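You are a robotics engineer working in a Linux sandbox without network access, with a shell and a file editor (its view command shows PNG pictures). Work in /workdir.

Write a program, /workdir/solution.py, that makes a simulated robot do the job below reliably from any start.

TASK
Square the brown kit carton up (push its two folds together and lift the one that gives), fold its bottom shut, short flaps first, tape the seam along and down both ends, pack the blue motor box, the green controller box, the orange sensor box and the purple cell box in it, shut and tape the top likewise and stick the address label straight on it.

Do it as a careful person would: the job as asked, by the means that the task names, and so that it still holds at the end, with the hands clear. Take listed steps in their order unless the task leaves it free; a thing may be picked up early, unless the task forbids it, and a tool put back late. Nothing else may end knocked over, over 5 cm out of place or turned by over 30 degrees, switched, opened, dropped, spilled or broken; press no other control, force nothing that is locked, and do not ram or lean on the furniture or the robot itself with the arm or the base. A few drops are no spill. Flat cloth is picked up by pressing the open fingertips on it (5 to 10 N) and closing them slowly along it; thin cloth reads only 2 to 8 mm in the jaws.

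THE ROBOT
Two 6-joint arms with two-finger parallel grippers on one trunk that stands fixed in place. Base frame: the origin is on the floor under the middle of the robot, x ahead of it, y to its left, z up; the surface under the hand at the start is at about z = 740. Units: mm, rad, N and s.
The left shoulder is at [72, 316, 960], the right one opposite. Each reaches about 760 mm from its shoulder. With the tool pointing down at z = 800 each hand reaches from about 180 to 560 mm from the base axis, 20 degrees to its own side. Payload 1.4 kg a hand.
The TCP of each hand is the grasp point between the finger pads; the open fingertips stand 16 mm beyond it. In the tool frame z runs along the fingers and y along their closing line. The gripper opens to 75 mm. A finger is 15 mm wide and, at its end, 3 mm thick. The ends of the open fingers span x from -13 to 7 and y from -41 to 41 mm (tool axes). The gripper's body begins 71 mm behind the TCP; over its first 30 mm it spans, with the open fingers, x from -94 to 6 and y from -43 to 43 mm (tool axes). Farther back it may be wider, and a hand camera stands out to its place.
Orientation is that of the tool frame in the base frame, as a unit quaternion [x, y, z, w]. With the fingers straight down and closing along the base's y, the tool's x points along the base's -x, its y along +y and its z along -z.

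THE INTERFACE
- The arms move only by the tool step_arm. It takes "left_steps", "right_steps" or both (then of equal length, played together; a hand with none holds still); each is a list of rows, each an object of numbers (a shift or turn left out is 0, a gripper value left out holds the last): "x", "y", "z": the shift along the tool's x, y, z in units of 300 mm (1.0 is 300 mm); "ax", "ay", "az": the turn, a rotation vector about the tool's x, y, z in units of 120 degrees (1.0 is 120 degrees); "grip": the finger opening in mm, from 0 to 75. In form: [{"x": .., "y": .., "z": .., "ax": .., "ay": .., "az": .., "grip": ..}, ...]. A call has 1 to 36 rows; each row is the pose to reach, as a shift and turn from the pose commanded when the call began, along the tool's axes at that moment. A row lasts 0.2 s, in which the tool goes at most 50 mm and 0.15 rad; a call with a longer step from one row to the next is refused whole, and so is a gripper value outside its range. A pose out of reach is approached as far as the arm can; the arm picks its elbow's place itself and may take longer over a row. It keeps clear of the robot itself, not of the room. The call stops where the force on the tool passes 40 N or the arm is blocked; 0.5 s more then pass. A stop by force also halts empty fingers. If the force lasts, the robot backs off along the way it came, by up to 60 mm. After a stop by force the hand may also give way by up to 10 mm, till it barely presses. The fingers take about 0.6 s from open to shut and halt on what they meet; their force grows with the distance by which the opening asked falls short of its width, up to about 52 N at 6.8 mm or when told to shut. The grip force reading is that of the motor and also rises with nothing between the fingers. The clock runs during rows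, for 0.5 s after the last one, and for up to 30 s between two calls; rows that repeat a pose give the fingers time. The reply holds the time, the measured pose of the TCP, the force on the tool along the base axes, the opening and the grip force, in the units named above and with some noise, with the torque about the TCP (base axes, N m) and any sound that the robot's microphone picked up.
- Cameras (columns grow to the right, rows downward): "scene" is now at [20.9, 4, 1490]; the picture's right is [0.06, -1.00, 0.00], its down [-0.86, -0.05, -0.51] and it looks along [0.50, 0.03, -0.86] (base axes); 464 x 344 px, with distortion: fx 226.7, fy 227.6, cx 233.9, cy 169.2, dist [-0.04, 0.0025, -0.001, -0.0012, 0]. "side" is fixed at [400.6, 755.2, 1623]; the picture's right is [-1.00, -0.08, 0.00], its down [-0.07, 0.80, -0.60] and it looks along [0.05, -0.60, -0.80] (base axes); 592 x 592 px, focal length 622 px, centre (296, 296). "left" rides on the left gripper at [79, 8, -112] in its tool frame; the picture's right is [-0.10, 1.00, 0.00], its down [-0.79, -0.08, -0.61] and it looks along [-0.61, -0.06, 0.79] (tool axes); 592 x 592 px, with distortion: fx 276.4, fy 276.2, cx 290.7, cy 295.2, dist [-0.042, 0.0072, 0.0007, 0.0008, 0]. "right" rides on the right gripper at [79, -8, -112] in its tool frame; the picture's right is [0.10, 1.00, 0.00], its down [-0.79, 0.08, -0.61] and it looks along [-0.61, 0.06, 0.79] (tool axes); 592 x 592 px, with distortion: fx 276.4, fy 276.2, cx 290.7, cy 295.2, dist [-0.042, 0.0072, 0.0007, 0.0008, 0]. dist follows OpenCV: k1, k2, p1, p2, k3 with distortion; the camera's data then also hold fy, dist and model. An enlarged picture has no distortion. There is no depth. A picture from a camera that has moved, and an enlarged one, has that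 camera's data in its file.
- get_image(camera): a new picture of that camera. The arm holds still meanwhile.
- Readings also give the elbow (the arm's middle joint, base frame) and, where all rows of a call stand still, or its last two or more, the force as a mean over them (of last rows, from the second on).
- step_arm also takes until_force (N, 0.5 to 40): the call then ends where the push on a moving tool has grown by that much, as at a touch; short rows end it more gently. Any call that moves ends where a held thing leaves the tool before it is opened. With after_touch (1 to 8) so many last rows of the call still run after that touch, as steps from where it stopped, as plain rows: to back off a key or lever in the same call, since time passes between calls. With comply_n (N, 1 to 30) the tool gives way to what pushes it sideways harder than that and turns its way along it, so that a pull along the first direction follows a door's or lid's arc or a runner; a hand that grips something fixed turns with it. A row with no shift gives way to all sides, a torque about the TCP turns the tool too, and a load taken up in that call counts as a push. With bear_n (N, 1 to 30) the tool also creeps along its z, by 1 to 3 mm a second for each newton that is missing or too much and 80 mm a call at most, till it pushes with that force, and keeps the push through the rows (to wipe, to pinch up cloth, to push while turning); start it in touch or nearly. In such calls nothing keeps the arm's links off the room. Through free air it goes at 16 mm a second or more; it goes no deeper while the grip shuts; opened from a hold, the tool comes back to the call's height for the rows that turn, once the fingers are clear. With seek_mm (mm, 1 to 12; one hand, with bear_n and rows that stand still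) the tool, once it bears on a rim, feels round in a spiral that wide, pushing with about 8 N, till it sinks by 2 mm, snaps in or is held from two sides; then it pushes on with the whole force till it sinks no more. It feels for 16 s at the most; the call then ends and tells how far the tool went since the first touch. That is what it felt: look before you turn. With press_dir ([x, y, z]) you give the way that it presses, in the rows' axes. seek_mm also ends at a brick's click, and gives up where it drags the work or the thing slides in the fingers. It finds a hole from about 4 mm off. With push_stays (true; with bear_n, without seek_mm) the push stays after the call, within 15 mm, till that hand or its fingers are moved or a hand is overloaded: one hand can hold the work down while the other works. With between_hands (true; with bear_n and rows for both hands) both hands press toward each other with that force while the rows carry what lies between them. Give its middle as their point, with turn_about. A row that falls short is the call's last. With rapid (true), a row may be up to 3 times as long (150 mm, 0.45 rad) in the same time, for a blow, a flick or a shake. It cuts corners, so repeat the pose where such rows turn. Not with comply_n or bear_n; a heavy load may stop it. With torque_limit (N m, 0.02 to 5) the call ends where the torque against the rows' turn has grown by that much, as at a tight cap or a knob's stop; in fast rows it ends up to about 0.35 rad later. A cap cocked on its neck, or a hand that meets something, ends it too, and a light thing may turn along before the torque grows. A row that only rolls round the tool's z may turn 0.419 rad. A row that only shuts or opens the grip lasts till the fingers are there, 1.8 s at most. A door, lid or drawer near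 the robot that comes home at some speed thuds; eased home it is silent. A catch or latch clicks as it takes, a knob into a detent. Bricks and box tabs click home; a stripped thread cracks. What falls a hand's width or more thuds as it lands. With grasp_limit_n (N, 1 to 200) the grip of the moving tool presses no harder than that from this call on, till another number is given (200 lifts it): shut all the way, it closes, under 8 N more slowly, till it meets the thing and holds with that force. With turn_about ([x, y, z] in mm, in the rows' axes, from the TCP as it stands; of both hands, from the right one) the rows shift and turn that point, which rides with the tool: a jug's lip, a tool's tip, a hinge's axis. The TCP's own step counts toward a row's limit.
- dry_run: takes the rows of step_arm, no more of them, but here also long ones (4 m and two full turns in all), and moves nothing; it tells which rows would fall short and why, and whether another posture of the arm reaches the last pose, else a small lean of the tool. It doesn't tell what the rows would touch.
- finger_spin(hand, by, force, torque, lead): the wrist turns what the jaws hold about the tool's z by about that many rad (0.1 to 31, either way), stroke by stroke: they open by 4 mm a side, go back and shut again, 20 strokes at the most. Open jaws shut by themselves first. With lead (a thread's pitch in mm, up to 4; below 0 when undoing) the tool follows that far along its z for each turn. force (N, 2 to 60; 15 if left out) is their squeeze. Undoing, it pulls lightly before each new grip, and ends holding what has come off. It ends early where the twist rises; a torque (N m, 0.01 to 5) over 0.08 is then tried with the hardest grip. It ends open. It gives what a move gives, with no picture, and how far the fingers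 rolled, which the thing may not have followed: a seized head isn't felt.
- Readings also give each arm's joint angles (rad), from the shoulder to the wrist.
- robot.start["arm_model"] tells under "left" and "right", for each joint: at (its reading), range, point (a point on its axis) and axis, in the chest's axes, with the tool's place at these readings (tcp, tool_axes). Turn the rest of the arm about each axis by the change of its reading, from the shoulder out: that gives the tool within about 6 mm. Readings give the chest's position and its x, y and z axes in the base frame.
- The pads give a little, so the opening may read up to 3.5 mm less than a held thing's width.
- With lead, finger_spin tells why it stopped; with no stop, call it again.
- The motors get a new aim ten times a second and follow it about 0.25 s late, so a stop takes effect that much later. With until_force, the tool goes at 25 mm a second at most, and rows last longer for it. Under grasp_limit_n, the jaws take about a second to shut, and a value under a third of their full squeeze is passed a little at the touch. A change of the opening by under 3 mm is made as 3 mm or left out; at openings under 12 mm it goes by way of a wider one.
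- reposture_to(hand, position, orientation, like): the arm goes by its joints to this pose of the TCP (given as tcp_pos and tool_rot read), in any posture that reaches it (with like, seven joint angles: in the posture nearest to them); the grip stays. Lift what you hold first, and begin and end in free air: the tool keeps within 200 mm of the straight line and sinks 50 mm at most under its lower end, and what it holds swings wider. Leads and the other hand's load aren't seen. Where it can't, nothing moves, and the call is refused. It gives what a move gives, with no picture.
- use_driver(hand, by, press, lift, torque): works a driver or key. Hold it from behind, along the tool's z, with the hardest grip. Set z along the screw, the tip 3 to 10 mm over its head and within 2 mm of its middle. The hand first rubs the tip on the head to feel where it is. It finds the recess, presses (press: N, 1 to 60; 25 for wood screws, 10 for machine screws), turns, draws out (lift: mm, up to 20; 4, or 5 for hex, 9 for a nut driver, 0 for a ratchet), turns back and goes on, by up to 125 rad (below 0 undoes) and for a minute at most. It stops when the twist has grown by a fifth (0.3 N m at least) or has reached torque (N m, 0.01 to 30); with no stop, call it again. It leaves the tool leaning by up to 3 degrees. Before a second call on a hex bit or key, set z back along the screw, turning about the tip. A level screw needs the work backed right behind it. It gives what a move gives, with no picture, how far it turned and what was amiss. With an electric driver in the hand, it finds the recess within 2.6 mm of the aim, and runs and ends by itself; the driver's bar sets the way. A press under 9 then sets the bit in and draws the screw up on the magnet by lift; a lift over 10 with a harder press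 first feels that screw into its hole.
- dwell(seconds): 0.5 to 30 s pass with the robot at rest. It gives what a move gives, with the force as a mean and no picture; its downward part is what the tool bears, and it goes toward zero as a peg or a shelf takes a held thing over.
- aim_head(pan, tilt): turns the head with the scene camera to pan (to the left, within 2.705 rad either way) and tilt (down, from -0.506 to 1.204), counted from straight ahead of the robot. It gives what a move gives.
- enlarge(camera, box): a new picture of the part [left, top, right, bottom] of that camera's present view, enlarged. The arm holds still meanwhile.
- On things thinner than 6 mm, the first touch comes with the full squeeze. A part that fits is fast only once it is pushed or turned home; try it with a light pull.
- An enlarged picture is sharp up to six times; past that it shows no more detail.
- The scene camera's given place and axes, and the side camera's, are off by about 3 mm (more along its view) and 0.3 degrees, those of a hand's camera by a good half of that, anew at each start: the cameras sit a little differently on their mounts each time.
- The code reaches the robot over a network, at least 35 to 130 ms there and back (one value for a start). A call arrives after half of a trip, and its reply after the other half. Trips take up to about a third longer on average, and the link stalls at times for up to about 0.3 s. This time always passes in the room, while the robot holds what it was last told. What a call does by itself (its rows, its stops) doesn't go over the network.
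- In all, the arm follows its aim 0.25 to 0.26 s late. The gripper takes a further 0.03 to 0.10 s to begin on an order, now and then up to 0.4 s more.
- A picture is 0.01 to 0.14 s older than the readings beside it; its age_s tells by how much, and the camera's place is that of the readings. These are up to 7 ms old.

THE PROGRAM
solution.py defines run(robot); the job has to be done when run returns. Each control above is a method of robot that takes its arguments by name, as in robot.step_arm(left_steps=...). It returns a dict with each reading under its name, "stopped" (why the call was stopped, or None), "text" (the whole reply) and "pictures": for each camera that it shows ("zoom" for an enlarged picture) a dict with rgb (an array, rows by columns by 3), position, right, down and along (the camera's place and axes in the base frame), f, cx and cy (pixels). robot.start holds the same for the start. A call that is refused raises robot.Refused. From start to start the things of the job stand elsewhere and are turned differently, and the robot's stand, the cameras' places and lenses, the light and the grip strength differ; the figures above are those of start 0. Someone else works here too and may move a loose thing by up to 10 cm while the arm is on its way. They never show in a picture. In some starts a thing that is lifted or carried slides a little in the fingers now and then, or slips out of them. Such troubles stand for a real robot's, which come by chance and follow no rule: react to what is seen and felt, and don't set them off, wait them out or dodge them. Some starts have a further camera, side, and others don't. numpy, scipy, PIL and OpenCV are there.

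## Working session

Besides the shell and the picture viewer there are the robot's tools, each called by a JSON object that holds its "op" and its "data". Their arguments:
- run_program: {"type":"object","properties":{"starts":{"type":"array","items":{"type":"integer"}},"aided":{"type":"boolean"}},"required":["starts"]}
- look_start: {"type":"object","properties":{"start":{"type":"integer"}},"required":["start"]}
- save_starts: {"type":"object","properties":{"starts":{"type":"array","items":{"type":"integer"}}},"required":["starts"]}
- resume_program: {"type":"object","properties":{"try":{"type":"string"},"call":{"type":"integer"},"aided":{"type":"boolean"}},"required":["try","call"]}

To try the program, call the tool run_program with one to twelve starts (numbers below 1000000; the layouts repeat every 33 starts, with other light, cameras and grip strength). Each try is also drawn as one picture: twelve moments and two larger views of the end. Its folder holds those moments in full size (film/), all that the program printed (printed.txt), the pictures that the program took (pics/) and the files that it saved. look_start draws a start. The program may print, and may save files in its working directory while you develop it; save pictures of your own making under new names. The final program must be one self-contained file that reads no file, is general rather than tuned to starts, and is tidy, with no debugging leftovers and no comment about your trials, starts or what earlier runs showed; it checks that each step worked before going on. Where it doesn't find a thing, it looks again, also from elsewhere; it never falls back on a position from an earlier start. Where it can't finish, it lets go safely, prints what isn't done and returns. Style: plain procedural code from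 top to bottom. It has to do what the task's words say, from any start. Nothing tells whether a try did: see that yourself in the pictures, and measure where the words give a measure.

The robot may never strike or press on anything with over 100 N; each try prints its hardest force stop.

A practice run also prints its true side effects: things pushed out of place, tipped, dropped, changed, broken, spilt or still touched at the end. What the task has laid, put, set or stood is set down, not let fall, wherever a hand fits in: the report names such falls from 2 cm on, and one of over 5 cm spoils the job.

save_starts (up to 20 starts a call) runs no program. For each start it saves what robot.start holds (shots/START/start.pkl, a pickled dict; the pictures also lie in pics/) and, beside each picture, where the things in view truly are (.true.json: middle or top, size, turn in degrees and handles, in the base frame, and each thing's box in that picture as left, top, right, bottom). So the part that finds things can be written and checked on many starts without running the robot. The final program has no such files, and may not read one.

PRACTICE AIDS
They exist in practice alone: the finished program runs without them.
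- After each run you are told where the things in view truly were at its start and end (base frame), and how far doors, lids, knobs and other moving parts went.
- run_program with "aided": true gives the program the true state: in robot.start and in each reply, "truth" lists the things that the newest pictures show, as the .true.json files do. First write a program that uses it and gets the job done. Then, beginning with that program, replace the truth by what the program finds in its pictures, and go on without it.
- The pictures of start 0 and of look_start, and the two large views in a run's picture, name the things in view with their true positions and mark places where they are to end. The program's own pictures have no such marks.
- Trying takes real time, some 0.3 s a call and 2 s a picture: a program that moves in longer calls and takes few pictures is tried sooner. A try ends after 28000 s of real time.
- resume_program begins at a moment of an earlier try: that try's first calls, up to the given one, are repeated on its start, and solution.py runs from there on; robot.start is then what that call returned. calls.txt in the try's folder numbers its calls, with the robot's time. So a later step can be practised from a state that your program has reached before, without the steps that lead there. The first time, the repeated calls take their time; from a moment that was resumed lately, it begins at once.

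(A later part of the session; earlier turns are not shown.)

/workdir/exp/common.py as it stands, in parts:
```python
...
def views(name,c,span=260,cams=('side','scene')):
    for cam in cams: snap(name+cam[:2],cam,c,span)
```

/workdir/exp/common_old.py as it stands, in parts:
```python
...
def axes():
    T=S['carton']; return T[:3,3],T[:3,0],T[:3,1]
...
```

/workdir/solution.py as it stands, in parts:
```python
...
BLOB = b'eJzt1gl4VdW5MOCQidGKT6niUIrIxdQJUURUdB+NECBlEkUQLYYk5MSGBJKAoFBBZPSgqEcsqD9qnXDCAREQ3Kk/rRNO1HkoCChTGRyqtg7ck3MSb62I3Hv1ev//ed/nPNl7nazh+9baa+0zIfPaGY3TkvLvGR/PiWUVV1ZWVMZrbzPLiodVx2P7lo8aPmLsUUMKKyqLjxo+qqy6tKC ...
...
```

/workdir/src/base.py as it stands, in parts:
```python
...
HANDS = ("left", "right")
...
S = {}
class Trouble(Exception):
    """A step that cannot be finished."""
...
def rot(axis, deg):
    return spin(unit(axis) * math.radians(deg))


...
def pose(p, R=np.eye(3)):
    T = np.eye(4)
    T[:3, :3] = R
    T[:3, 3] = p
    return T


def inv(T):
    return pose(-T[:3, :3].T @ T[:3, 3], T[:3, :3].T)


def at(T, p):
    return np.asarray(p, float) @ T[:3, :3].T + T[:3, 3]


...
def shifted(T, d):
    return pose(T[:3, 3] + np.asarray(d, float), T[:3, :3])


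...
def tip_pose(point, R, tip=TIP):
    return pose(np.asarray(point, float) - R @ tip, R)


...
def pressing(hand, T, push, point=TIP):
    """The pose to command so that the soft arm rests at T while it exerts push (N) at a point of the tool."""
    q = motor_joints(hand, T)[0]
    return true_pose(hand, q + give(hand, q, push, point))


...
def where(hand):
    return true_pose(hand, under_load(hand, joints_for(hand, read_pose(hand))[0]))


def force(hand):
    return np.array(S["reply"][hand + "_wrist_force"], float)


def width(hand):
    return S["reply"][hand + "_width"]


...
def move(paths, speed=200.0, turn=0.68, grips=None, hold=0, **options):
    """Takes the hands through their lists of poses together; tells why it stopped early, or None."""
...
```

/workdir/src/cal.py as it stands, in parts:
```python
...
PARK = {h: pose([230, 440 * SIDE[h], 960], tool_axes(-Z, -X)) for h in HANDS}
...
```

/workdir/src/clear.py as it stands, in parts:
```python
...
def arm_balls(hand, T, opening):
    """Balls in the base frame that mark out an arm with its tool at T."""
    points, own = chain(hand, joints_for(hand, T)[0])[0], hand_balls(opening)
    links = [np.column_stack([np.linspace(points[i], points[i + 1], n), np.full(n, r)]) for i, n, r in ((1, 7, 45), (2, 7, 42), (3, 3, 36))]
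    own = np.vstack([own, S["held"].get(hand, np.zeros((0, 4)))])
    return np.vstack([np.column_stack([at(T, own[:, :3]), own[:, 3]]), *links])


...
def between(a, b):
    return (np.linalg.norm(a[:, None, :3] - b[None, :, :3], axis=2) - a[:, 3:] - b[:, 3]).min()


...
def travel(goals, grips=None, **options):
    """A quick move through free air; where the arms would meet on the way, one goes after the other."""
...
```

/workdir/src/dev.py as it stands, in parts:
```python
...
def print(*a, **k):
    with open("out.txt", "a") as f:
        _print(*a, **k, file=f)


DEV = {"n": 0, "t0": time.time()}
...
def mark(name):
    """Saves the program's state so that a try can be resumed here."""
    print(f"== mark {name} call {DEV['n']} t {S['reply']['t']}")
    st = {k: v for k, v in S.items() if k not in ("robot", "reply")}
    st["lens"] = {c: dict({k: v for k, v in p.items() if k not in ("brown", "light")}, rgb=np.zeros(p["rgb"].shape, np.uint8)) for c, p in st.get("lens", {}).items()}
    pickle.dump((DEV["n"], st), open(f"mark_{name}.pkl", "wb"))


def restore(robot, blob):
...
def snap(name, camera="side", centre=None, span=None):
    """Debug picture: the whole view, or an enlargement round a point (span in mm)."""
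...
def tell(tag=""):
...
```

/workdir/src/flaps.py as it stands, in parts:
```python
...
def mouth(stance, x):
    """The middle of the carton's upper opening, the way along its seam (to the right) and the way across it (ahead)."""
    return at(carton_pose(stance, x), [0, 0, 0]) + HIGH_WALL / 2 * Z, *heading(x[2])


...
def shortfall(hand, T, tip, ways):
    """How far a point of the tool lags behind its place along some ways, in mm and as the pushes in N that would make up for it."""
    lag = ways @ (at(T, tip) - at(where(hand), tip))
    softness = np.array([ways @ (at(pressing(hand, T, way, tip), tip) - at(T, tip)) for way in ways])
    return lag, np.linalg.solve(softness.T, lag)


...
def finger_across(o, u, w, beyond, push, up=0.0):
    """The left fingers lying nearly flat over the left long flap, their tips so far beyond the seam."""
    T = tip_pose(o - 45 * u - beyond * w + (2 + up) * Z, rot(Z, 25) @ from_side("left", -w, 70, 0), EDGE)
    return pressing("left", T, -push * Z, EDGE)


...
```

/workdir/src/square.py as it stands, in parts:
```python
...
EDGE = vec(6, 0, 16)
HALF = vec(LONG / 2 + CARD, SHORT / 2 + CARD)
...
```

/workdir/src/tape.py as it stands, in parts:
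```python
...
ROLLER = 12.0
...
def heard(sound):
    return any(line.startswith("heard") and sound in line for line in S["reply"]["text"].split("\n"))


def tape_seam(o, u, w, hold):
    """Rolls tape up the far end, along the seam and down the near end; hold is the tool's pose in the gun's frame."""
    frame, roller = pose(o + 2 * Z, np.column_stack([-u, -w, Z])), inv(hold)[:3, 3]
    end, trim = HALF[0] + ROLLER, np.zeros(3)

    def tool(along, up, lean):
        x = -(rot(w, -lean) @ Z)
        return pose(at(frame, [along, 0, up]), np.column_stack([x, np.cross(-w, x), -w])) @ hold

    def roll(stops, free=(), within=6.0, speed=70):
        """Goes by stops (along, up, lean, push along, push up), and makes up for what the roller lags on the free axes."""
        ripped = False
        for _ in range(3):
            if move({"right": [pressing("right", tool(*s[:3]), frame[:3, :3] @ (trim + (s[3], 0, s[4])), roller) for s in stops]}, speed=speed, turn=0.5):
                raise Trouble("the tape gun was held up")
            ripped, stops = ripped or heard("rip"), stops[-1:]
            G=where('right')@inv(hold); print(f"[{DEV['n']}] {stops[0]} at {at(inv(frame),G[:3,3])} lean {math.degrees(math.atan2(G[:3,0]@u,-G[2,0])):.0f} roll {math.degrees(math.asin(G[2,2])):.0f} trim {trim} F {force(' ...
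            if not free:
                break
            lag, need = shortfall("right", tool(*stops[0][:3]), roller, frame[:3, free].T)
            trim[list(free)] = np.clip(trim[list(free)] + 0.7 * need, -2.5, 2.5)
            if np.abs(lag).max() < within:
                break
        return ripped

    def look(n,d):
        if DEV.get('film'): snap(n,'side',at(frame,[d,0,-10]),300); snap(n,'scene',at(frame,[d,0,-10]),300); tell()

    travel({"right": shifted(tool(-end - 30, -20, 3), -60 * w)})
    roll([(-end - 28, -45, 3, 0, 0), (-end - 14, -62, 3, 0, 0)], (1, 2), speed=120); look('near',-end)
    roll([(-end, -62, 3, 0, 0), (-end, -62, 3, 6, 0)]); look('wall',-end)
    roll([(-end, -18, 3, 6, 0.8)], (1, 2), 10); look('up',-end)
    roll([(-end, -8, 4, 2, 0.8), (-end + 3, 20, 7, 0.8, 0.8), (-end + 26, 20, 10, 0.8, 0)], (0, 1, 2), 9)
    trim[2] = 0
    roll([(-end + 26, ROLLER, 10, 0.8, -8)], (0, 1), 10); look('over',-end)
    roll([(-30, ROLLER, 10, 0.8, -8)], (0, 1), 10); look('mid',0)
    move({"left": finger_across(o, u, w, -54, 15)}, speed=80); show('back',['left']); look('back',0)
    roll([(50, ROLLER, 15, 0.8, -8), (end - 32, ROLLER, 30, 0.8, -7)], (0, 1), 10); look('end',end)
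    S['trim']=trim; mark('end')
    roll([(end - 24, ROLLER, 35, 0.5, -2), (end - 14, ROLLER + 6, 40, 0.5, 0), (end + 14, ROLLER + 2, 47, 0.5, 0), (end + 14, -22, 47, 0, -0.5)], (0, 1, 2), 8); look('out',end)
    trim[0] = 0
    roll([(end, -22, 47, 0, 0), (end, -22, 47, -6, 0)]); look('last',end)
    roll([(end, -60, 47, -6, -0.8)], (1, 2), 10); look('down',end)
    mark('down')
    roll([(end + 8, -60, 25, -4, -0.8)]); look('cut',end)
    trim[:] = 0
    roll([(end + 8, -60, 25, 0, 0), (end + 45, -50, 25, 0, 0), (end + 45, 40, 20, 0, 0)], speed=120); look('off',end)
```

```bash
cd /workdir && cat src/square.py src/turn.py src/flaps.py
```

```text
# ---------------------------------------------------------------- squaring the carton up

EDGE = vec(6, 0, 16)
HALF = vec(LONG / 2 + CARD, SHORT / 2 + CARD)


def heading(yaw):
    u = rot(Z, yaw) @ X
    return u, np.cross(Z, u)


def together(steps, **options):
    return move({h: [step[h] for step in steps] for h in steps[0]}, **options)


def leaning(u, inward):
    """Fingers down, leaning along u and closing along it, with the camera toward the robot."""
    return tool_axes(math.tan(math.radians(inward)) * u - Z, np.cross(u, Z))


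def wall_pose(point, inward, dip, slant):
    """Both fingertips on a wall at a point: slant off the wall's plane, and in it dip below the way ahead."""
    ahead = np.cross(Z, inward) * -np.sign(inward[1])
    d = math.cos(math.radians(dip)) * ahead - math.sin(math.radians(dip)) * Z
    return tip_pose(point, tool_axes(math.cos(math.radians(slant)) * d + math.sin(math.radians(slant)) * inward, inward), EDGE)


def drag_flat(T, goal):
    """Draws the flat carton over the table with two fingertips on it."""
    points = {"left": vec(-70, -30, 8), "right": vec(110, -30, 12)}

    def on(T, h):
        return tip_pose(at(T, points[h]), leaning(T[:3, 0], 10 * SIDE[h]))

    way = {h: on(goal, h)[:3, 3] - on(T, h)[:3, 3] for h in HANDS}
    travel({h: shifted(on(T, h), 80 * Z) for h in HANDS}, grips={h: 0 for h in HANDS})
    move({h: [shifted(on(T, h), 15 * Z), shifted(on(T, h), -3 * Z), pressing(h, on(T, h), -6 * Z)]
          + [pressing(h, on(blend(T, goal, t), h), -6 * Z + 3 * unit(way[h])) for t in (0.05, 0.5, 1)] for h in HANDS}, speed=100)
    move({h: [where(h), shifted(where(h), 80 * Z)] for h in HANDS})


def lift_fold(T, height):
    """Pushes the two folds together, lifts the right one and takes it over past the square, so that the carton stays up."""
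    o, u = T[:3, 3], T[:3, 0]
    L, R = tip_pose(o - 118 * u, leaning(u, 35)), tip_pose(o + 268 * u + height * Z, leaning(u, -35))
    travel({"left": shifted(L, 90 * Z), "right": shifted(R, 90 * Z)}, grips={h: 0 for h in HANDS})
    move({"left": [shifted(L, 15 * Z), shifted(L, -5 * Z)], "right": [shifted(R, 15 * Z), R]}, speed=90)
    settle({"right": R}, 0.8)
    lag = (S["aim"]["right"][:3, 3] - R[:3, 3]) * Z
    L = tip_pose(at(where("left"), TIP), L[:3, :3])
    move({"left": pressing("left", L, -20 * Z), "right": pressing("right", shifted(R, lag - 14 * u), -3 * u)}, speed=70)
    fold, stop = at(where("right"), TIP), at(L, TIP)
    show('touch'); print('fold',(fold-o)@T[:3,:3],'stop',(stop-o)@T[:3,:3])

    def arc(angle, push):
        point = fold - SHORT * u + SHORT * (rot(np.cross(u, Z), angle) @ u) - min(5, angle / 2.4) * Z
        return pressing("right", tip_pose(point, R[:3, :3]), push if np.ndim(push) else push * unit(stop - point))

    def both(angle, push):
        return {"left": pressing("left", L, push / 2 * u - (12 + push / 3) * Z), "right": arc(angle, push)}

    for steps in (((0, 30), (4.5, 32)), ((8, 28), (13, 18), (25, 11)), ((45, 7), (70, 6), (92, 5))):
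        if together([both(*step) for step in steps], speed=90):
            return
        show(f'arc{steps[-1]}')
        if (at(where("right"), TIP) - at(S["aim"]["right"], TIP)) @ u < steps[-1][1] * 0.9:
            return
    fold = at(where("right"), TIP) + SHORT * (u - Z) + 2.6 * u + 5 * Z
    move({"left": pressing("left", L, 3 * u - 10 * Z), "right": [arc(98, -4.5 * u - 4 * Z), arc(98, -3 * u - 14 * Z)]}, speed=70)
    L = where("left")
    move({"left": [L, shifted(L, 30 * Z - 20 * u), shifted(L, 150 * Z - 150 * u)]}, speed=150)
    move({"right": [arc(angle, -2 * u - 12 * Z) for angle in (110, 122, 133)]}, speed=70)
    show('over',['right'])
    call("dwell", seconds=6)
    move({"right": [arc(133, 0 * Z)] + [shifted(arc(angle, 0 * Z), 6 * Z) for angle in (120, 105, 90)]}, speed=80)


def hands_up(height=70):
    """Takes both hands off what they touch, up and outward."""
    move({h: [where(h), shifted(where(h), height * Z + 0.3 * height * SIDE[h] * Y)] for h in HANDS}, speed=150)


def push_lying(x, goal_y):
    """Pushes the lying carton sideways by the foot of a wall."""
    u, w = heading(x[2])
    hand = "left" if goal_y < x[1] else "right"
    foot = vec(x[0], x[1], TABLE + 12) - SHORT / 2 * math.cos(math.radians(x[3])) * u

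    def beside(middle, u, gap):
        return wall_pose(middle - SIDE[hand] * (HALF[0] + gap) * u, SIDE[hand] * u, 90, 42)

    end = vec(x[0], goal_y, foot[2])
    travel({hand: shifted(beside(foot, u, 45), 170 * Z)}, grips={hand: 70})
    move({hand: [shifted(beside(foot, u, 45), 45 * Z), beside(foot, u, 12), beside(foot, u, -5), beside(end, -Y, -6),
                 beside(end, -Y, 20), shifted(beside(end, -Y, 50), 170 * Z)]}, speed=120)


# ---------------------------------------------------------------- turning the carton over

HEEL = vec(-10, 0, 16)


def squeeze_pose(point, inward, dip):
    """Both fingertips on an end wall, their line dip off the upright; the fingers stay nearly level, as they slide otherwise."""
    slant = max(math.radians(64), math.acos(min(1.0, 0.22 / math.sin(math.radians(np.clip(dip, 5, 90))))))
    ahead = np.cross(Z, inward) * -np.sign(inward[1])
    d = math.cos(math.radians(dip)) * ahead - math.sin(math.radians(dip)) * Z
    return tip_pose(point, tool_axes(math.cos(slant) * d + math.sin(slant) * inward, -inward), HEEL)


def carry(stance, x, to, goal, spot, opening, squeeze=14.0):
    """Takes the carton between the hands, at a spot of its end walls, and sets it down at goal in another stance."""
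    first = STANCES[stance]
    angle = (STANCES[to] - first + 180) % 360 - 180
    corners = np.vstack([at(inv(carton_pose(stance, [0, 0, 0, 90])) @ T, CORNERS * half) for T, half in tube(stance, [0, 0, 0, 90]).values()])

    def hold(hand, dip, t, gap=0.0, push=0.0, up=0.0):
        R = rot(Z, x[2] + (-90 - x[2]) * t) @ rot(X, first + angle * t)
        middle = vec(*(x[:2] + t * (goal - x[:2])), TABLE + up - (corners @ R[2]).min())
        inward = SIDE[hand] * R[:, 0]
        shear = spot[1] / math.tan(math.radians(x[3])) if push == 0 and t == 0 else 0
        point = middle + R @ vec(shear, *spot) - (HALF[0] + gap) * inward
        return pressing(hand, squeeze_pose(point, inward, dip), push * inward + 0.03 * up * Z, HEEL)

    def dips(hand, t):
        tried = range(90, 115, 3) if (angle > 0 and t == 0) or (angle < 0 and t == 1) else range(12, 49, 3)
        good = [d for d in tried if reach_margin(hand, [hold(hand, d, t, 25, 0, 30), hold(hand, d, t, 18), hold(hand, d, t, 0, squeeze, 25)]) > 0.05]
        if not good:
            raise Trouble("the carton is out of the hands' reach")
        return good[-1] if tried[0] == 90 else good[0]

    ends = {h: (dips(h, 0), dips(h, 1)) for h in HANDS}
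    sweep = -np.sign(angle) * min(abs(angle), *(abs(b - a) for a, b in ends.values()))
    start = {h: (a + b - sweep) / 2 if angle else max(a, b) for h, (a, b) in ends.items()}
    print('dips',ends,sweep,start)

    def both(t, **how):
        return {h: hold(h, start[h] + sweep * t, t, **how) for h in HANDS}

    travel(both(0, gap=28, up=70), grips={h: opening for h in HANDS})
    together([both(0, gap=25, up=4), both(0, gap=18)], speed=120)
    settle(both(0, gap=18), 2.5)
    together([both(0), both(0, push=squeeze), both(0, push=squeeze, up=25)], speed=70); show('lifted'); snap('li'); tell()
    for ts in np.split(np.linspace(0,1,7)[1:],3):
        together([both(t, push=squeeze, up=25) for t in ts], speed=120); show('turned'); snap('tu'); tell()
    together([both(1, push=squeeze * 0.7, up=-6)], speed=60); show('down'); snap('do'); tell()
    together([both(1), both(1, gap=25, up=30)], speed=100)
    travel({h: shifted(PARK[h], 100 * X) for h in HANDS})


def slide(stance, x, goal):
    """Pinches a standing long flap near one end and slides the carton over the table with it."""
    def hold(side, end, lean, t):
        o, u, w = mouth(stance, x + t * (goal - x))
        return pose(o + side * (SHORT + CARD) / 2 * w + end * 60 * u + 54 * Z, rot(w, end * lean) @ tool_axes(-Z, end * u))

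    def ease(hand, *how):
        ways = [hold(*how, t) for t in np.linspace(0, 1, 5)]
        return min(0.4, reach_margin(hand, ways + [shifted(T, 55 * Z) for T in ways[::4]])) + 0.01 * (hand == "left") - abs(how[2] - 40) / 500

    hand, *how = max(itertools.product(HANDS, (-1, 1), (-1, 1), (20, 40, 48)), key=lambda c: ease(*c))
    print('slide',hand,how,ease(hand,*how))
    first, last = hold(*how, 0), hold(*how, 1)
    travel({hand: shifted(first, 55 * Z)}, grips={hand: 50})
    move({hand: first}, speed=120)
    settle({hand: first}, 3)
    move({}, grips={hand: 0}, grasp_limit_n=25); show('pinched',[hand])
    if width(hand) > 1:
        move({hand: [hold(*how, t) for t in np.linspace(0, 1, 7)[1:]]}, speed=110, turn=0.6)
        settle({hand: last}, 3); show('slid',[hand])
    move({}, grips={hand: 40})
    move({hand: shifted(S["aim"][hand], 55 * Z)})
    carton_is(stance, goal)


# ---------------------------------------------------------------- folding flaps


def mouth(stance, x):
    """The middle of the carton's upper opening, the way along its seam (to the right) and the way across it (ahead)."""
    return at(carton_pose(stance, x), [0, 0, 0]) + HIGH_WALL / 2 * Z, *heading(x[2])


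def from_side(hand, u, lean, ahead):
    """Fingers pointing down, inward from the hand's own side and a little ahead, with the camera outward."""
    inward = SIDE[hand] * u
    return rot(u, ahead) @ tool_axes(math.sin(math.radians(lean)) * inward - math.cos(math.radians(lean)) * Z, -inward)


def on_flap(hinge, inward, angle, R, radius=None):
    """A fingertip on the outside of a flap that is folded in by an angle: the tool's pose, and the ways into and along the flap."""
    a = math.radians(angle)
    along, into = math.cos(a) * Z + math.sin(a) * inward, math.cos(a) * inward - math.sin(a) * Z
    radius = radius or np.interp(angle, (-45, 0, 35, 60, 90), (75, 57, 62, 60, 54))
    return tip_pose(hinge + radius * along - np.interp(angle, (110, 165), (4, 11)) * into, R), np.array([into, along])


def shortfall(hand, T, tip, ways):
    """How far a point of the tool lags behind its place along some ways, in mm and as the pushes in N that would make up for it."""
    lag = ways @ (at(T, tip) - at(where(hand), tip))
    softness = np.array([ways @ (at(pressing(hand, T, way, tip), tip) - at(T, tip)) for way in ways])
    return lag, np.linalg.solve(softness.T, lag)


def fold(step, angles, push):
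    """Both hands fold their flaps in, equally hard and as hard as the creases turn out to need; gives that push, or None if they stick."""
    slip = dict.fromkeys(HANDS, 0.5)
    for angle in angles:
        share = min(1.0, angle / 15)
        for _ in range(4):
            if move({h: pressing(h, T, vec(share * push, share * slip[h]) @ ways) for h, (T, ways) in step(angle).items()}, speed=110):
                return None
            lags = {h: shortfall(h, T, TIP, ways) for h, (T, ways) in step(angle).items()}
            if DEV.get('film'): snap('s','side',vec(420,0,900),420)
            tell('%d %.1f '%(angle,push)+str({h[0]:(lags[h][0].round().tolist(),round(float(slip[h]),1),force(h).round(0).tolist()) for h in HANDS}))
            if share < 1:
                break
            push = float(np.clip(push + 0.4 * sum(need[0] for _, need in lags.values()), 3, 13))
            slip = {h: np.clip(slip[h] + 0.6 * lags[h][1][1], -2, 3) for h in HANDS}
            if max(lag.max() for lag, _ in lags.values()) < (8 if angle < 80 else 12) or push == 13:
                break
    return push


def fold_short_flaps(o, u, w, deepest):
    def step(angle):
        return {h: on_flap(o - SIDE[h] * (LONG + CARD) / 2 * u - CARD * Z + 12 * w, SIDE[h] * u, angle,
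                           from_side(h, u, np.interp(angle, (110, 165), (30, 11)), 12)) for h in HANDS}

    def free(angle, up=0):
        return {h: shifted(s[0], up * Z) for h, s in step(angle).items()}

    travel(free(-35, 50), grips={h: 40 for h in HANDS})
    together([free(-35), free(-12)], speed=100)
    push = fold(step, (6, 20, 35, 50), 5.5)
    move({}, grips={h: 0 for h in HANDS})
    if push:
        fold(step, (68, 86, 105, 125, deepest - 15, deepest), push)
    together([free(deepest - 15), free(125), free(100), free(60, 20), free(60, 90)], speed=120)


def finger_across(o, u, w, beyond, push, up=0.0):
    """The left fingers lying nearly flat over the left long flap, their tips so far beyond the seam."""
    T = tip_pose(o - 45 * u - beyond * w + (2 + up) * Z, rot(Z, 25) @ from_side("left", -w, 70, 0), EDGE)
    return pressing("left", T, -push * Z, EDGE)


def fold_long_flaps(o, u, w):
    """Folds both long flaps down; the left fingers end across the seam and hold them there."""
    half = (SHORT + CARD) / 2
    R = {"left": rot(Z, 25) @ from_side("left", -w, 55, 0), "right": from_side("right", -w, 50, 0)}

    def step(angle):
        return {h: on_flap(o - 10 * u + SIDE[h] * half * w, -SIDE[h] * w, angle, R[h]) for h in HANDS}

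    def free(angle, up=0):
        return {h: shifted(s[0], up * Z) for h, s in step(angle).items()}

    travel(free(-28, 40), grips={"left": 0, "right": 70})
    together([free(-28), free(-10)], speed=100)
    fold(step, (6, 18, 30, 43, 58, 74, 90), 7.8)
    aside = on_flap(o + 45 * u - half * w, w, 90, R["right"], 48)[0]
    move({"left": finger_across(o, u, w, -28, 12), "right": pressing("right", aside, -14 * Z)}, speed=80); show('aside')
    move({"left": [finger_across(o, u, w, -14, 6, 9), finger_across(o, u, w, 20, 4, 16), finger_across(o, u, w, 20, 17)]}, speed=80); show('both')
    T = where("right")
    move({"right": [T, shifted(T, 25 * Z - 25 * w), shifted(T, 70 * Z - 110 * w)]}, speed=150)
```

```bash
cd /workdir && cat src/dev.py exp/common.py mk.py dry.py lib.py; cat exp/g2.py
```

```text
# ---------------------------------------------------------------- development only
import pickle, os, json, copy, time
np.set_printoptions(precision=1, suppress=True, linewidth=170)
_call = call
_print = print


def print(*a, **k):
    with open("out.txt", "a") as f:
        _print(*a, **k, file=f)


DEV = {"n": 0, "t0": time.time()}


def call(name, **args):
    r = _call(name, **args)
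    DEV["n"] += 1
    DEV["truth"] = r.get("truth", DEV.get("truth"))
    with open("log.txt", "a") as f:
        a = {k: (len(v) if k.endswith("steps") else v) for k, v in args.items()}
        keep = [l for l in r["text"].split("\n") if not l.startswith(("chest", "head", "left_elbow", "right_elbow"))]
        f.write(f"#{DEV['n']} {name} {a} real {time.time()-DEV['t0']:.1f} stopped={r.get('stopped')} | " + " | ".join(keep) + "\n")
    return r


_move = move


def move(*a, **k):
    out = _move(*a, **k)
    with open("rec.jsonl", "a") as f:
        r = S["reply"]
        f.write(json.dumps({"n": DEV["n"], "t": r["t"], "stop": out, "truth": r.get("truth"), **{h: {"aim": S["aim"][h].tolist(), "T": where(h).tolist(), "F": r[h + "_wrist_force"], "M": r[h + "_torque"], "w": width(h)} for h in HANDS}}) + "\n")
    return out


def mark(name):
    """Saves the program's state so that a try can be resumed here."""
    print(f"== mark {name} call {DEV['n']} t {S['reply']['t']}")
    st = {k: v for k, v in S.items() if k not in ("robot", "reply")}
    st["lens"] = {c: dict({k: v for k, v in p.items() if k not in ("brown", "light")}, rgb=np.zeros(p["rgb"].shape, np.uint8)) for c, p in st.get("lens", {}).items()}
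    pickle.dump((DEV["n"], st), open(f"mark_{name}.pkl", "wb"))


def restore(robot, blob):
    import base64, zlib
    n, st = pickle.loads(zlib.decompress(base64.b64decode(blob)))
    S.update(st)
    S.setdefault("load", {}); S.setdefault("held", {}); S.setdefault("things", {"table": [(pose([600, 0, TABLE - 50]), vec(450, 900, 50))]})
    S["robot"] = robot
    S["reply"] = robot.start
    DEV["n"] = n


def show(tag="", hands=HANDS):
    for h in hands:
        T, A = where(h), S["aim"][h]
        print(f"[{DEV['n']}] {tag} {h[0]} tip {at(T,TIP)} off {at(T,TIP)-at(A,TIP)} roff {np.degrees(rotvec(T[:3,:3]@A[:3,:3].T))} F {force(h)} w {width(h)} m {motor_joints(h,A)[1]:.2f}", (S["reply"]["stopped"] or "")[:70])


def snap(name, camera="side", centre=None, span=None):
    """Debug picture: the whole view, or an enlargement round a point (span in mm)."""
    from PIL import Image
    if centre is None:
        r = call("get_image", camera=camera)
        p = r["pictures"][camera]
    else:
        c = S.setdefault("devcams", {}).get(camera)
        if c is None or camera in HANDS:
            c = call("get_image", camera=camera)["pictures"][camera]
            c = S["devcams"][camera] = dict({k: v for k, v in c.items() if k != "rgb"}, shape=c["rgb"].shape)
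        d = np.asarray(centre, float) - c["position"]
        z = d @ c["along"]
        u, v, half = c["cx"] + c["f"] * (d @ c["right"]) / z, c["cy"] + c["f"] * (d @ c["down"]) / z, c["f"] * span / z / 2
        H, W = c["shape"][:2]
        hv = half * H / W
        r = call("enlarge", camera=camera, box=[int(max(0, u - half)), int(max(0, v - hv)), int(min(W, u + half)), int(min(H, v + hv))])
        p = r["pictures"]["zoom"]
    Image.fromarray(np.asarray(p["rgb"], np.uint8)).save(f"s{DEV['n']:04d}_{name}.png")
    return p


def truth(name=None):
    T = {t["name"].replace("brown kit ", ""): t for t in DEV.get("truth") or []}
    return T if name is None else T.get(name)


def tell(tag=""):
    T = truth()
    out = []
    for n, t in T.items():
        if "now" in t:
            if abs(t["now"]) > 0.95: out.append(f"{''.join(w[0] for w in n.split()[1:])}={t['now']:.1f}")
    c = T.get("carton")
    print(f"[{DEV['n']}] {tag} carton", c and (c["centre"], c["yaw"], c["tilt"]), " ".join(sorted(out)))


def note(name, thing):
    pickle.dump((thing, {k: v for k, v in S.items() if k != "robot"}, DEV.get("truth")), open(f"n{DEV['n']:04d}_{name}.pkl", "wb"))


def start_no():
    return int(os.getcwd().split("start")[-1].split("_")[0])


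def true_carton():
    """(stance, numbers, flaps) from the truth of the panels in view."""
    from scipy.optimize import least_squares
    T = truth(); obs = {}; flaps = dict(S.get("flaps", {})); ang = None
    for n, t in T.items():
        w = n.split()
        if n == "carton": obs["front"] = t["centre"]
        elif w[0] == "carton" and w[-1] == "wall": obs[w[1]] = t["centre"]; ang = t["now"] if w[1] != "back" else 180 - t["now"]
        elif w[0] == "carton" and w[-1] == "flap":
            k = (w[1], -1 if w[2] == "bottom" else 1); obs[k] = t["centre"]; flaps[k] = t["now"]
    if len(obs) < 3: return None
    c = np.mean(list(obs.values()), 0); best = None
    for st in STANCES:
        for yaw in (-90, 90):
            def f(x):
                B = tube(st, x, flaps)
                return np.concatenate([B[k][0][:3, 3] - v for k, v in obs.items()] + [[0 if ang is None else 3 * (x[3] - ang)]])
            r = least_squares(f, [c[0], c[1], yaw, ang or 90], max_nfev=12)
            if best is None or r.cost < best[0]: best = (r.cost, st, r.x, yaw)
    return best[1], best[2], flaps, math.sqrt(2 * best[0] / len(obs))


def report(stance, x, share):
    t = true_carton() if DEV.get("truth") else None
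    print(f"[{DEV['n']}] SEEN {stance} {x} share {share:.2f}", f"TRUE {t[0]} {t[1]} rms {t[3]:.1f} err {x - t[1]}" if t else "")
def tipsnap(name,h,half=50,cy=262):
    from PIL import Image
    r=call('enlarge',camera=h,box=[290-half,cy-half,290+half,cy+half])
    Image.fromarray(np.asarray(r['pictures']['zoom']['rgb'],np.uint8)).save(f"s{DEV['n']:04d}_{name}{h[0]}.png")
def look_from(hand,eye,target,tiltdeg=25):
    best=None
    for roll in range(0,360,10):
        R=tool_axes(target-eye,rot(Z,roll)@X+0.3*Z*math.sin(math.radians(roll)))@rot(Y,tiltdeg); T=pose(eye-R@vec(79,0,-112),R)
        m=min(motor_joints(hand,T)[1],0.4); low=at(T,[[0,41,16],[0,-41,16],[-94,0,-90]])[:,2].min()
        sc=m+min(low-830,0)*0.01
        if best is None or sc>best[0]: best=(sc,T)
    return best
def savepic(name,p):
    from PIL import Image
    Image.fromarray(np.asarray(p['rgb'],np.uint8)).save(f"s{DEV['n']:04d}_{name}.png"); pickle.dump(p,open(f"p{DEV['n']:04d}_{name}.pkl",'wb'))
OFF=vec(4.5,4.5,0)
def gun_truth():
    g=truth('red tape gun'); return pose(vec(*g['centre'])+OFF,rot(Z,g['yaw']))@pose([141.5,-50.5,0])
def grasp(b,x=-200,flip=False):
    b=math.radians(b); return pose([x,33.5,-4],tool_axes(vec(math.sin(b),0,-math.cos(b)),X if flip else -X))
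def gun_at(p,s,psi):
    a=math.radians(psi); x=-(math.cos(a)*Z+math.sin(a)*s); z=np.cross(Z,s); return pose(p,np.column_stack([x,np.cross(z,x),z]))
def gunlines():
    def box(c,h):
        pts=CORNERS*h+c; return [pts[[i,j]] for i in range(8) for j in range(i) if np.abs(CORNERS[i]-CORNERS[j]).sum()==2]
    def cyl(c,r,h):
        a=np.linspace(0,2*np.pi,40); return [np.column_stack([c[0]+r*np.cos(a),c[1]+r*np.sin(a),np.full(40,z)]) for z in (-h,h)]
    return box(vec(-234.5,33.5,0),vec(64.5,10,16.5))+cyl((0,0),12,25)+cyl((-107,58.5),54.5,25)+[np.array([[-12,26,-25],[-12,26,25.]])]
def overlay(name,p,lines):
    im=cv2.resize(np.ascontiguousarray(p['rgb'],np.uint8),None,fx=1.5,fy=1.5,interpolation=cv2.INTER_CUBIC)
    for l in lines: cv2.polylines(im,[np.int32((project(p,p['C'],l)*1.5+0.25)*8)],False,(0,255,0),1,cv2.LINE_AA,3)
    cv2.imwrite(f"s{DEV['n']:04d}_{name}.png",im[...,::-1]); pickle.dump(p,open(f"p{DEV['n']:04d}_{name}.pkl",'wb'))
def gunpic(name,G,cam='scene',pts=None):
    p=picture(cam,at(G,CORNERS*(175,85,30)+(-143,50,0)) if pts is None else pts); overlay(name,p,[at(G,l) for l in gunlines()]); return p
def grip(h,g,hold=0,**o): return move({},grips={h:g},hold=hold,**o)
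def gun_now(): return where('right')@inv(S['g2'])
def gun_aim(G,F=0*Z): return pressing('right',G@S['g2'],F,inv(S['g2'])[:3,3])
def gshow(tag,o,s):
    G=gun_now(); A=S['aim']['right']@inv(S['g2']); B=np.column_stack([s,np.cross(Z,s),Z])
    psi=lambda G: math.degrees(math.atan2(-G[:3,0]@s,-G[2,0]))
    t=truth('red tape gun')
    print(f"[{DEV['n']}] {tag} roller {(G[:3,3]-o)@B} psi {psi(G):.1f} roll {math.degrees(math.asin(G[2,2])):.1f} aim-at {(A[:3,3]-G[:3,3])@B} F {force('right')@B} w {width('right')}",S['reply']['stopped'] or '',[l for l in S['reply']['text'].split('\n') if 'sound' in l or 'hear' in l])
def views(name,c,span=260,cams=('side','scene')):
    for cam in cams: snap(name+cam[:2],cam,c,span)
#!/usr/bin/env python3
"""mk.py exp.py [try mark]: builds solution.py from src parts + an experiment; with a mark, embeds the saved state as BLOB."""
import sys, glob, base64, zlib, pickle, os
parts = [p for p in open('/workdir/src/ORDER').read().split()]
txt = ''.join(open('/workdir/src/' + p).read() for p in parts)
txt += open('/workdir/src/dev.py').read() + '\n' + open('/workdir/exp/common.py').read()
if len(sys.argv) > 2:
    d = glob.glob(f'/workdir/runs/{sys.argv[2]}*')[0]
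    f = glob.glob(d + f'/**/mark_{sys.argv[3]}.pkl', recursive=True)[0]
    raw = open(f, 'rb').read()
    print('resume', os.path.basename(d), 'call', pickle.loads(raw)[0])
    txt += f'\nBLOB = {base64.b64encode(zlib.compress(raw))!r}\n'
else:
    txt += '\nBLOB = None\n'
txt += '\n' + open(sys.argv[1]).read()
compile(txt, 'solution.py', 'exec')
open('/workdir/solution.py', 'w').write(txt)
#!/usr/bin/env python3
"""dry.py: runs solution.py (with a BLOB) on an ideal robot; prints the least reach margin of each call."""
import runpy, numpy as np, os, sys, pickle, zlib, base64, math
from scipy.spatial.transform import Rotation
os.makedirs('/tmp/dry',exist_ok=True); os.chdir('/tmp/dry')
for f in os.listdir('.'): os.remove(f)
g={'__name__':'sol'}; exec(compile(open('/workdir/solution.py').read(),'solution.py','exec'),g)
n,st=pickle.loads(zlib.decompress(base64.b64decode(g['BLOB'])))
class R:
    class Refused(Exception): pass
    def __init__(s): s.T={h:st['sent'][h].copy() for h in g['HANDS']}; s.w={h:75. for h in s.T}; s.t=0; s.start=s.reply(); s.n=0
    def reply(s):
        r={'t':s.t,'stopped':None,'text':'','pictures':{}}
        for h,T in s.T.items(): r.update({h+'_tcp_pos':T[:3,3].tolist(),h+'_tool_rot':Rotation.from_matrix(T[:3,:3]).as_quat().tolist(),h+'_wrist_force':[0,0,0],h+'_torque':[0,0,0],h+'_width':s.w[h],h+'_finger_force':0})
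        return r
    def step_arm(s,**k):
        out=[]
        for h in s.T:
            rows=k.get(h+'_steps')
            if not rows: continue
            P=[s.T[h]@g['pose'](np.array([r['x'],r['y'],r['z']])*300,g['spin'](np.array([r['ax'],r['ay'],r['az']])*math.radians(120))) for r in rows]
            gaps=[g['gap'](a,b) for a,b in zip([s.T[h]]+P,P)]; f=3 if k.get('rapid') else 1
            assert max(d for d,a in gaps)<=50*f and max(a for d,a in gaps)<=0.15*f,('too long',h,max(d for d,a in gaps),max(a for d,a in gaps))
            q,m=min((g['joints_for'](h,T) for T in P),key=lambda c:c[1]); s.T[h]=P[-1]; s.w[h]=rows[-1].get('grip',s.w[h]); nr=len(rows)
            if m<0.06 or '-v' in sys.argv: out.append(f"{h[0]} m {m:.2f} q {np.degrees(q).round()}")
        s.t+=0.2*nr+0.5
        if out: print(g['DEV']['n']+1,*out)
        return s.reply()
    def __getattr__(s,name): return lambda **k: s.reply()
for name in ('snap','tipsnap','views','tell','show','gshow','gunpic','mark','note','settle'): g[name]=lambda *a,**k: None
g['find_carton']=lambda stance,x,*a,**k:(stance,np.array(x,float))
g['print']=print; g['picture']=lambda *a,**k: None; g['gun_truth']=lambda: g['pose']([428,-266,769],g['rot']([0,0,1],60))@g['pose']([141.5,-50.5,0]); g['truth']=lambda *a: {}
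r=R()
try: g['run'](r); print('dry ok, t %.0f'%r.t)
except g['Trouble'] as e:
    import traceback; print('TROUBLE',e,[ (f.name,f.line[:70]) for f in traceback.extract_tb(e.__traceback__)[1:3]])
import glob,pickle,os,sys,json
from PIL import Image
for p in open('/workdir/src/ORDER').read().split(): exec(compile(open('/workdir/src/'+p).read(),p,'exec'))
np.set_printoptions(precision=1, suppress=True, linewidth=170)
def grid(ims,cols,size,out='/workdir/v/a.png'):
    ims=[cv2.resize(np.ascontiguousarray(i),(size,int(size*i.shape[0]/i.shape[1])),interpolation=cv2.INTER_AREA) for i in ims]
    h=max(i.shape[0] for i in ims); W=np.zeros((h*((len(ims)+cols-1)//cols),size*cols,3),np.uint8)
    for k,i in enumerate(ims): W[h*(k//cols):h*(k//cols)+i.shape[0],size*(k%cols):size*(k%cols+1)]=i
    Image.fromarray(W).save(out)
def tr(start,name):
    for t in start['truth']:
        if t['name'].replace('brown kit ','')==name: return t
def run(robot):
    restore(robot,BLOB)
    travel(PARK,grips={'right':50})
    G=pose([622,-341.5,769]); gunpic('home',G)
    g1=grasp(0,-190); T=G@g1
    travel({'right':shifted(T,60*Z)}); move({'right':T},speed=100); settle({'right':T}); show('at',['right'])
    grip('right',0); show('shut',['right'])
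    g1=inv(G)@where('right')
    centre=at(G,[-141.5,50.5,0])
    G2=pose(centre+vec(-40,60,0),rot(Z,62))@pose([107,-58.5,0])
    move({'right':shifted(G@g1,35*Z)},speed=100); show('lifted',['right']); gunpic('lifted',where('right')@inv(g1)); print(truth('red tape gun'))
    move({'right':[shifted(G2@g1,35*Z)]},speed=150); show('turned',['right'])
    move({'right':[shifted(G2@g1,2*Z)]},speed=60); show('down',['right'])
    G2=on_table(table_numbers(where('right')@inv(g1)))@pose([0,0,29])
    grip('right',50); move({'right':shifted(S['aim']['right'],60*Z)})
    g2=grasp(15,-200,True); T=G2@g2
    print(np.degrees(motor_joints('right',T)[0]))
    travel({'right':shifted(T,60*Z)}); gunpic('rest',G2); print(truth('red tape gun'))
    gunpic('resth',G2,'right')
    mark('rest')
    move({'right':T},speed=100); settle({'right':T}); show('at',['right'])
    grip('right',0); show('shut',['right'])
    g2=inv(G2)@where('right'); S['g2']=g2; S['G2']=G2
    move({'right':shifted(T,100*Z)},speed=100); show('lifted',['right'])
    s=rot(Z,110)@X
    travel({'right':gun_at(vec(450,-80,940),s,10)@g2},hold=3); show('up',['right'])
    gunpic('up',where('right')@inv(g2)); print(truth('red tape gun')); snap('side')
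    mark('held')
```

```bash
cd /workdir && python3 - <<'E'
s=open('src/tape.py').read()
a=s.index('def tape_seam')
s=s[:a]+'''def tape_seam(o, u, w, hold):
    """Rolls tape up the far end, along the seam and down the near end; hold is the tool's pose in the gun's frame."""
    frame, roller = pose(o + 2 * Z, np.column_stack([-u, -w, Z])), inv(hold)[:3, 3]
    end, trim, finger = HALF[0] + ROLLER, np.zeros(3), where("left")

    def tool(along, up, lean):
        x = -(rot(w, -lean) @ Z)
        return pose(at(frame, [along, 0, up]), np.column_stack([x, np.cross(-w, x), -w])) @ hold

    def roll(stops, free=(), within=6.0, speed=70):
        """Goes by stops (along, up, lean, push along, push up), and makes up for what the roller lags on the free axes."""
        ripped = False
        for _ in range(3):
            if move({"right": [pressing("right", tool(*s[:3]), frame[:3, :3] @ (trim + (s[3], 0, s[4])), roller) for s in stops],
                     "left": [pressing("left", finger, 0.5 * s[3] * u - 24 * Z, EDGE) for s in stops]}, speed=speed, turn=0.5):
                raise Trouble("the tape gun was held up")
            ripped, stops = ripped or heard("rip"), stops[-1:]
            G=where('right')@inv(hold); print(f"[{DEV['n']}] {np.array(stops[0])} at {at(inv(frame),G[:3,3])} lean {math.degrees(math.atan2(G[:3,0]@u,-G[2,0])):.0f} roll {math.degrees(math.asin(G[2,2])):.0f} trim {trim} F {force('right')@frame[:3,:3]} L {at(inv(frame),at(where('left'),EDGE))} {force('left')@frame[:3,:3]} apart {between(*(arm_balls(h,where(h),width(h)) for h in HANDS)):.0f}",[l for l in S['reply']['text'].split('\\n') if 'hear' in l])
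            if not free:
                break
            lag, need = shortfall("right", tool(*stops[0][:3]), roller, frame[:3, free].T)
            trim[list(free)] = np.clip(trim[list(free)] + 0.7 * need, -2.5, 2.5)
            if np.abs(lag).max() < within:
                break
        return ripped

    def look(n,d):
        if DEV.get('film'): snap(n,'side',at(frame,[d,0,-10]),300); tell()

    travel({"right": shifted(tool(-end - 30, -20, 3), -60 * w)})
    roll([(-end - 28, -45, 3, 0, 0), (-end - 14, -62, 3, 0, 0)], (1, 2), speed=120)
    roll([(-end, -62, 3, 0, 0), (-end, -62, 3, 6, 0)])
    roll([(-end, -18, 3, 6, 0.8)], (1, 2), 10)
    roll([(-end, -8, 4, 2, 0.8), (-end + 3, 20, 7, 0.8, 0.8), (-end + 26, 20, 10, 0.8, 0)], (0, 1, 2), 9)
    trim[2] = 0
    roll([(-end + 26, ROLLER, 10, 0.8, -8)], (0, 1), 10)
    roll([(-30, ROLLER, 10, 0.8, -8)], (0, 1), 10); look('mid',0)
    S['trim']=trim; mark('mid')
    finger = finger_across(o, u, w, -48, 0, along=10)
    move({"left": [where("left"), shifted(where("left"), 18 * Z), shifted(finger, 18 * Z), finger]}, speed=120)
    finger = where("left")
    roll([(-30, ROLLER, 10, 0.8, -8)]); look('back',0)
    roll([(50, ROLLER, 15, 0.8, -8), (end - 32, ROLLER, 30, 0.8, -7)], (0, 1), 10); look('end',end)
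    S['trim']=trim; mark('end')
    roll([(end - 24, ROLLER, 35, 0.5, -2), (end - 14, ROLLER + 6, 40, 0.5, 0), (end + 14, ROLLER + 2, 47, 0.5, 0), (end + 14, -22, 47, 0, -0.5)], (0, 1, 2), 8); look('out',end)
    trim[0] = 0
    roll([(end, -22, 47, 0, 0), (end, -22, 47, -6, 0)]); look('last',end)
    roll([(end, -60, 47, -6, -0.8)], (1, 2), 10); look('down',end)
    mark('down')
    roll([(end + 8, -60, 25, -4, -0.8)]); look('cut',end)
    trim[:] = 0
    roll([(end + 8, -60, 25, 0, 0), (end + 45, -50, 25, 0, 0), (end + 45, 40, 20, 0, 0)], speed=120); look('off',end)
'''
open('src/tape.py','w').write(s)
s=open('src/flaps.py').read()
s=s.replace('def finger_across(o, u, w, beyond, push, up=0.0):','def finger_across(o, u, w, beyond, push, up=0.0, along=-45.0):').replace('tip_pose(o - 45 * u - beyond','tip_pose(o + along * u - beyond')
open('src/flaps.py','w').write(s)
E
cat > exp/u4.py <<'E'
def run(robot):
    restore(robot,BLOB); st,x='bottom up',S['x']; hold=S['hold']
    DEV['film']=True
    tape_seam(*mouth(st,x),hold)
    mark('taped')
    move({'left':[where('left'),shifted(where('left'),60*Z+60*Y)]}); travel({'left':PARK['left']})
    travel({'right':shifted(where('right'),-250*Y+60*X)})
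    o=mouth(st,x)[0]; views('res',o,340); tell()
E
./mk.py exp/u4.py 071 gun && ./dry.py | cut -c1-200 | tail -32
```

```text
resume 071_start45 call 179
[182] [-139.5  -62.     3.     0.     0. ] at [-163.9  -18.7  -21.3] lean 10 roll -4 trim [0. 0. 0.] F [0. 0. 0.] L [ 212.3  -53.7 -166.1] [0. 0. 0.] apart 259 []
[183] [-139.5  -62.     3.     0.     0. ] at [-153.5   -9.9  -43.2] lean 7 roll -2 trim [ 0.  -0.1 -2.5] F [0. 0. 0.] L [ 212.3  -53.7 -166.1] [0. 0. 0.] apart 247 []
[184] [-139.5  -62.     3.     0.     0. ] at [-153.2   -8.9  -44. ] lean 6 roll -2 trim [ 0.   0.1 -2.5] F [0. 0. 0.] L [ 212.3  -53.7 -166.1] [0. 0. 0.] apart 247 []
[185] [-125.5  -62.     3.     6.     0. ] at [ -3.6  17.6 -59.8] lean -16 roll 3 trim [ 0.   0.1 -2.5] F [0. 0. 0.] L [ 186.3  -56.4 -165.2] [0. 0. 0.] apart 104 []
[186] [-125.5  -18.     3.     6.     0.8] at [-8.5 13.5 -9. ] lean -15 roll 2 trim [ 0.   0.1 -2.5] F [0. 0. 0.] L [ 186.3  -56.4 -165.2] [0. 0. 0.] apart 125 []
[187] [-125.5  -18.     3.     6.     0.8] at [-14.    0.2  -2.9] lean -12 roll -0 trim [ 0.  -2.5 -2.5] F [0. 0. 0.] L [ 186.3  -56.4 -165.2] [0. 0. 0.] apart 125 []
[188] [-125.5  -18.     3.     6.     0.8] at [-14.    0.2  -2.9] lean -12 roll -0 trim [ 0.  -2.5 -2.5] F [0. 0. 0.] L [ 186.3  -56.4 -165.2] [0. 0. 0.] apart 125 []
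[189] [-99.5  20.   10.    0.8   0. ] at [-98.6 -23.6  47.2] lean 13 roll -4 trim [ 0.  -2.5 -2.5] F [0. 0. 0.] L [ 208.8  -54.  -166.1] [0. 0. 0.] apart 225 []
[190] [-99.5  20.   10.    0.8   0. ] at [-107.1  -14.3   42.1] lean 13 roll -3 trim [-0.5 -0.8 -2.5] F [0. 0. 0.] L [ 208.8  -54.  -166.1] [0. 0. 0.] apart 231 []
[191] [-99.5  20.   10.    0.8   0. ] at [-108.8  -10.8   39.9] lean 13 roll -2 trim [-0.7 -0.3 -2.5] F [0. 0. 0.] L [ 208.8  -54.  -166.1] [0. 0. 0.] apart 232 []
[192] [-99.5  12.   10.    0.8  -8. ] at [-74.3  19.2 -21.5] lean 4 roll 4 trim [-0.7 -0.1  0. ] F [0. 0. 0.] L [ 208.8  -54.  -166.1] [0. 0. 0.] apart 189 []
[193] [-99.5  12.   10.    0.8  -8. ] at [-96.5   3.9  -8.1] lean 9 roll 2 trim [-1.5 -1.9  0. ] F [0. 0. 0.] L [ 208.8  -54.  -166.1] [0. 0. 0.] apart 205 []
[194] [-30.   12.   10.    0.8  -8. ] at [-30.9   2.6  -3.9] lean 10 roll 2 trim [-1.6 -2.3  0. ] F [0. 0. 0.] L [ 208.8  -54.  -166.1] [0. 0. 0.] apart 154 []
[196] [-30.   12.   10.    0.8  -8. ] at [-30.1   1.4  -3.2] lean 10 roll 1 trim [-1.5 -2.5  0. ] F [0. 0. 0.] L [  89.7  -71.6 -123.4] [0. 0. 0.] apart 96 []
[197] [93.5 12.  30.   0.8 -7. ] at [104.7  -0.3  -0.2] lean 28 roll 1 trim [-1.5 -2.5  0. ] F [0. 0. 0.] L [  89.7  -71.6 -123.4] [0. 0. 0.] apart 22 []
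[198] [93.5 12.  30.   0.8 -7. ] at [96.4  0.3  3. ] lean 29 roll 1 trim [-2.2 -2.5  0. ] F [0. 0. 0.] L [  89.7  -71.6 -123.4] [0. 0. 0.] apart 17 []
[199] [139.5 -22.   47.    0.   -0.5] at [126.2 -31.   38.4] lean 50 roll -9 trim [-2.4 -2.5  0. ] F [0. 0. 0.] L [  92.   -70.7 -123.3] [0. 0. 0.] apart 31 []
[200] [139.5 -22.   47.    0.   -0.5] at [131.2 -19.9  11.1] lean 48 roll -6 trim [-2.5 -2.5 -2.5] F [0. 0. 0.] L [  92.   -70.7 -123.3] [0. 0. 0.] apart 27 []
[201] [139.5 -22.   47.    0.   -0.5] at [132.3 -14.7   3.9] lean 48 roll -4 trim [-1.9 -1.6 -2.5] F [0. 0. 0.] L [  92.   -70.7 -123.3] [0. 0. 0.] apart 27 []
[202] [125.5 -22.   47.   -6.    0. ] at [76.6 14.3 15.4] lean 54 roll -2 trim [ 0.  -1.1 -2.5] F [0. 0. 0.] L [ 109.1  -63.5 -122.3] [0. 0. 0.] apart 28 []
[203] [125.5 -60.   47.   -6.   -0.8] at [ 78.6  17.8 -31.5] lean 54 roll -1 trim [ 0.  -1.1 -2.5] F [0. 0. 0.] L [ 109.1  -63.5 -122.3] [0. 0. 0.] apart 26 []
[204] [125.5 -60.   47.   -6.   -0.8] at [ 85.4   1.4 -21.2] lean 53 roll -4 trim [ 0.  -2.5 -2.5] F [0. 0. 0.] L [ 109.1  -63.5 -122.3] [0. 0. 0.] apart 12 []
[205] [125.5 -60.   47.   -6.   -0.8] at [ 85.4   1.4 -21.2] lean 53 roll -4 trim [ 0.  -2.5 -2.5] F [0. 0. 0.] L [ 109.1  -63.5 -122.3] [0. 0. 0.] apart 12 []
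[206] [133.5 -60.   25.   -4.   -0.8] at [ 86.  -28.5  -4.3] lean 33 roll -8 trim [ 0.  -2.5 -2.5] F [0. 0. 0.] L [ 103.5  -65.9 -122.8] [0. 0. 0.] apart -3 []
[207] [170.5  40.   20.    0.    0. ] at [160.5 -33.   91.3] lean 23 roll -9 trim [0. 0. 0.] F [0. 0. 0.] L [  92.   -70.7 -123.3] [0. 0. 0.] apart 84 []
dry ok, t 51
```

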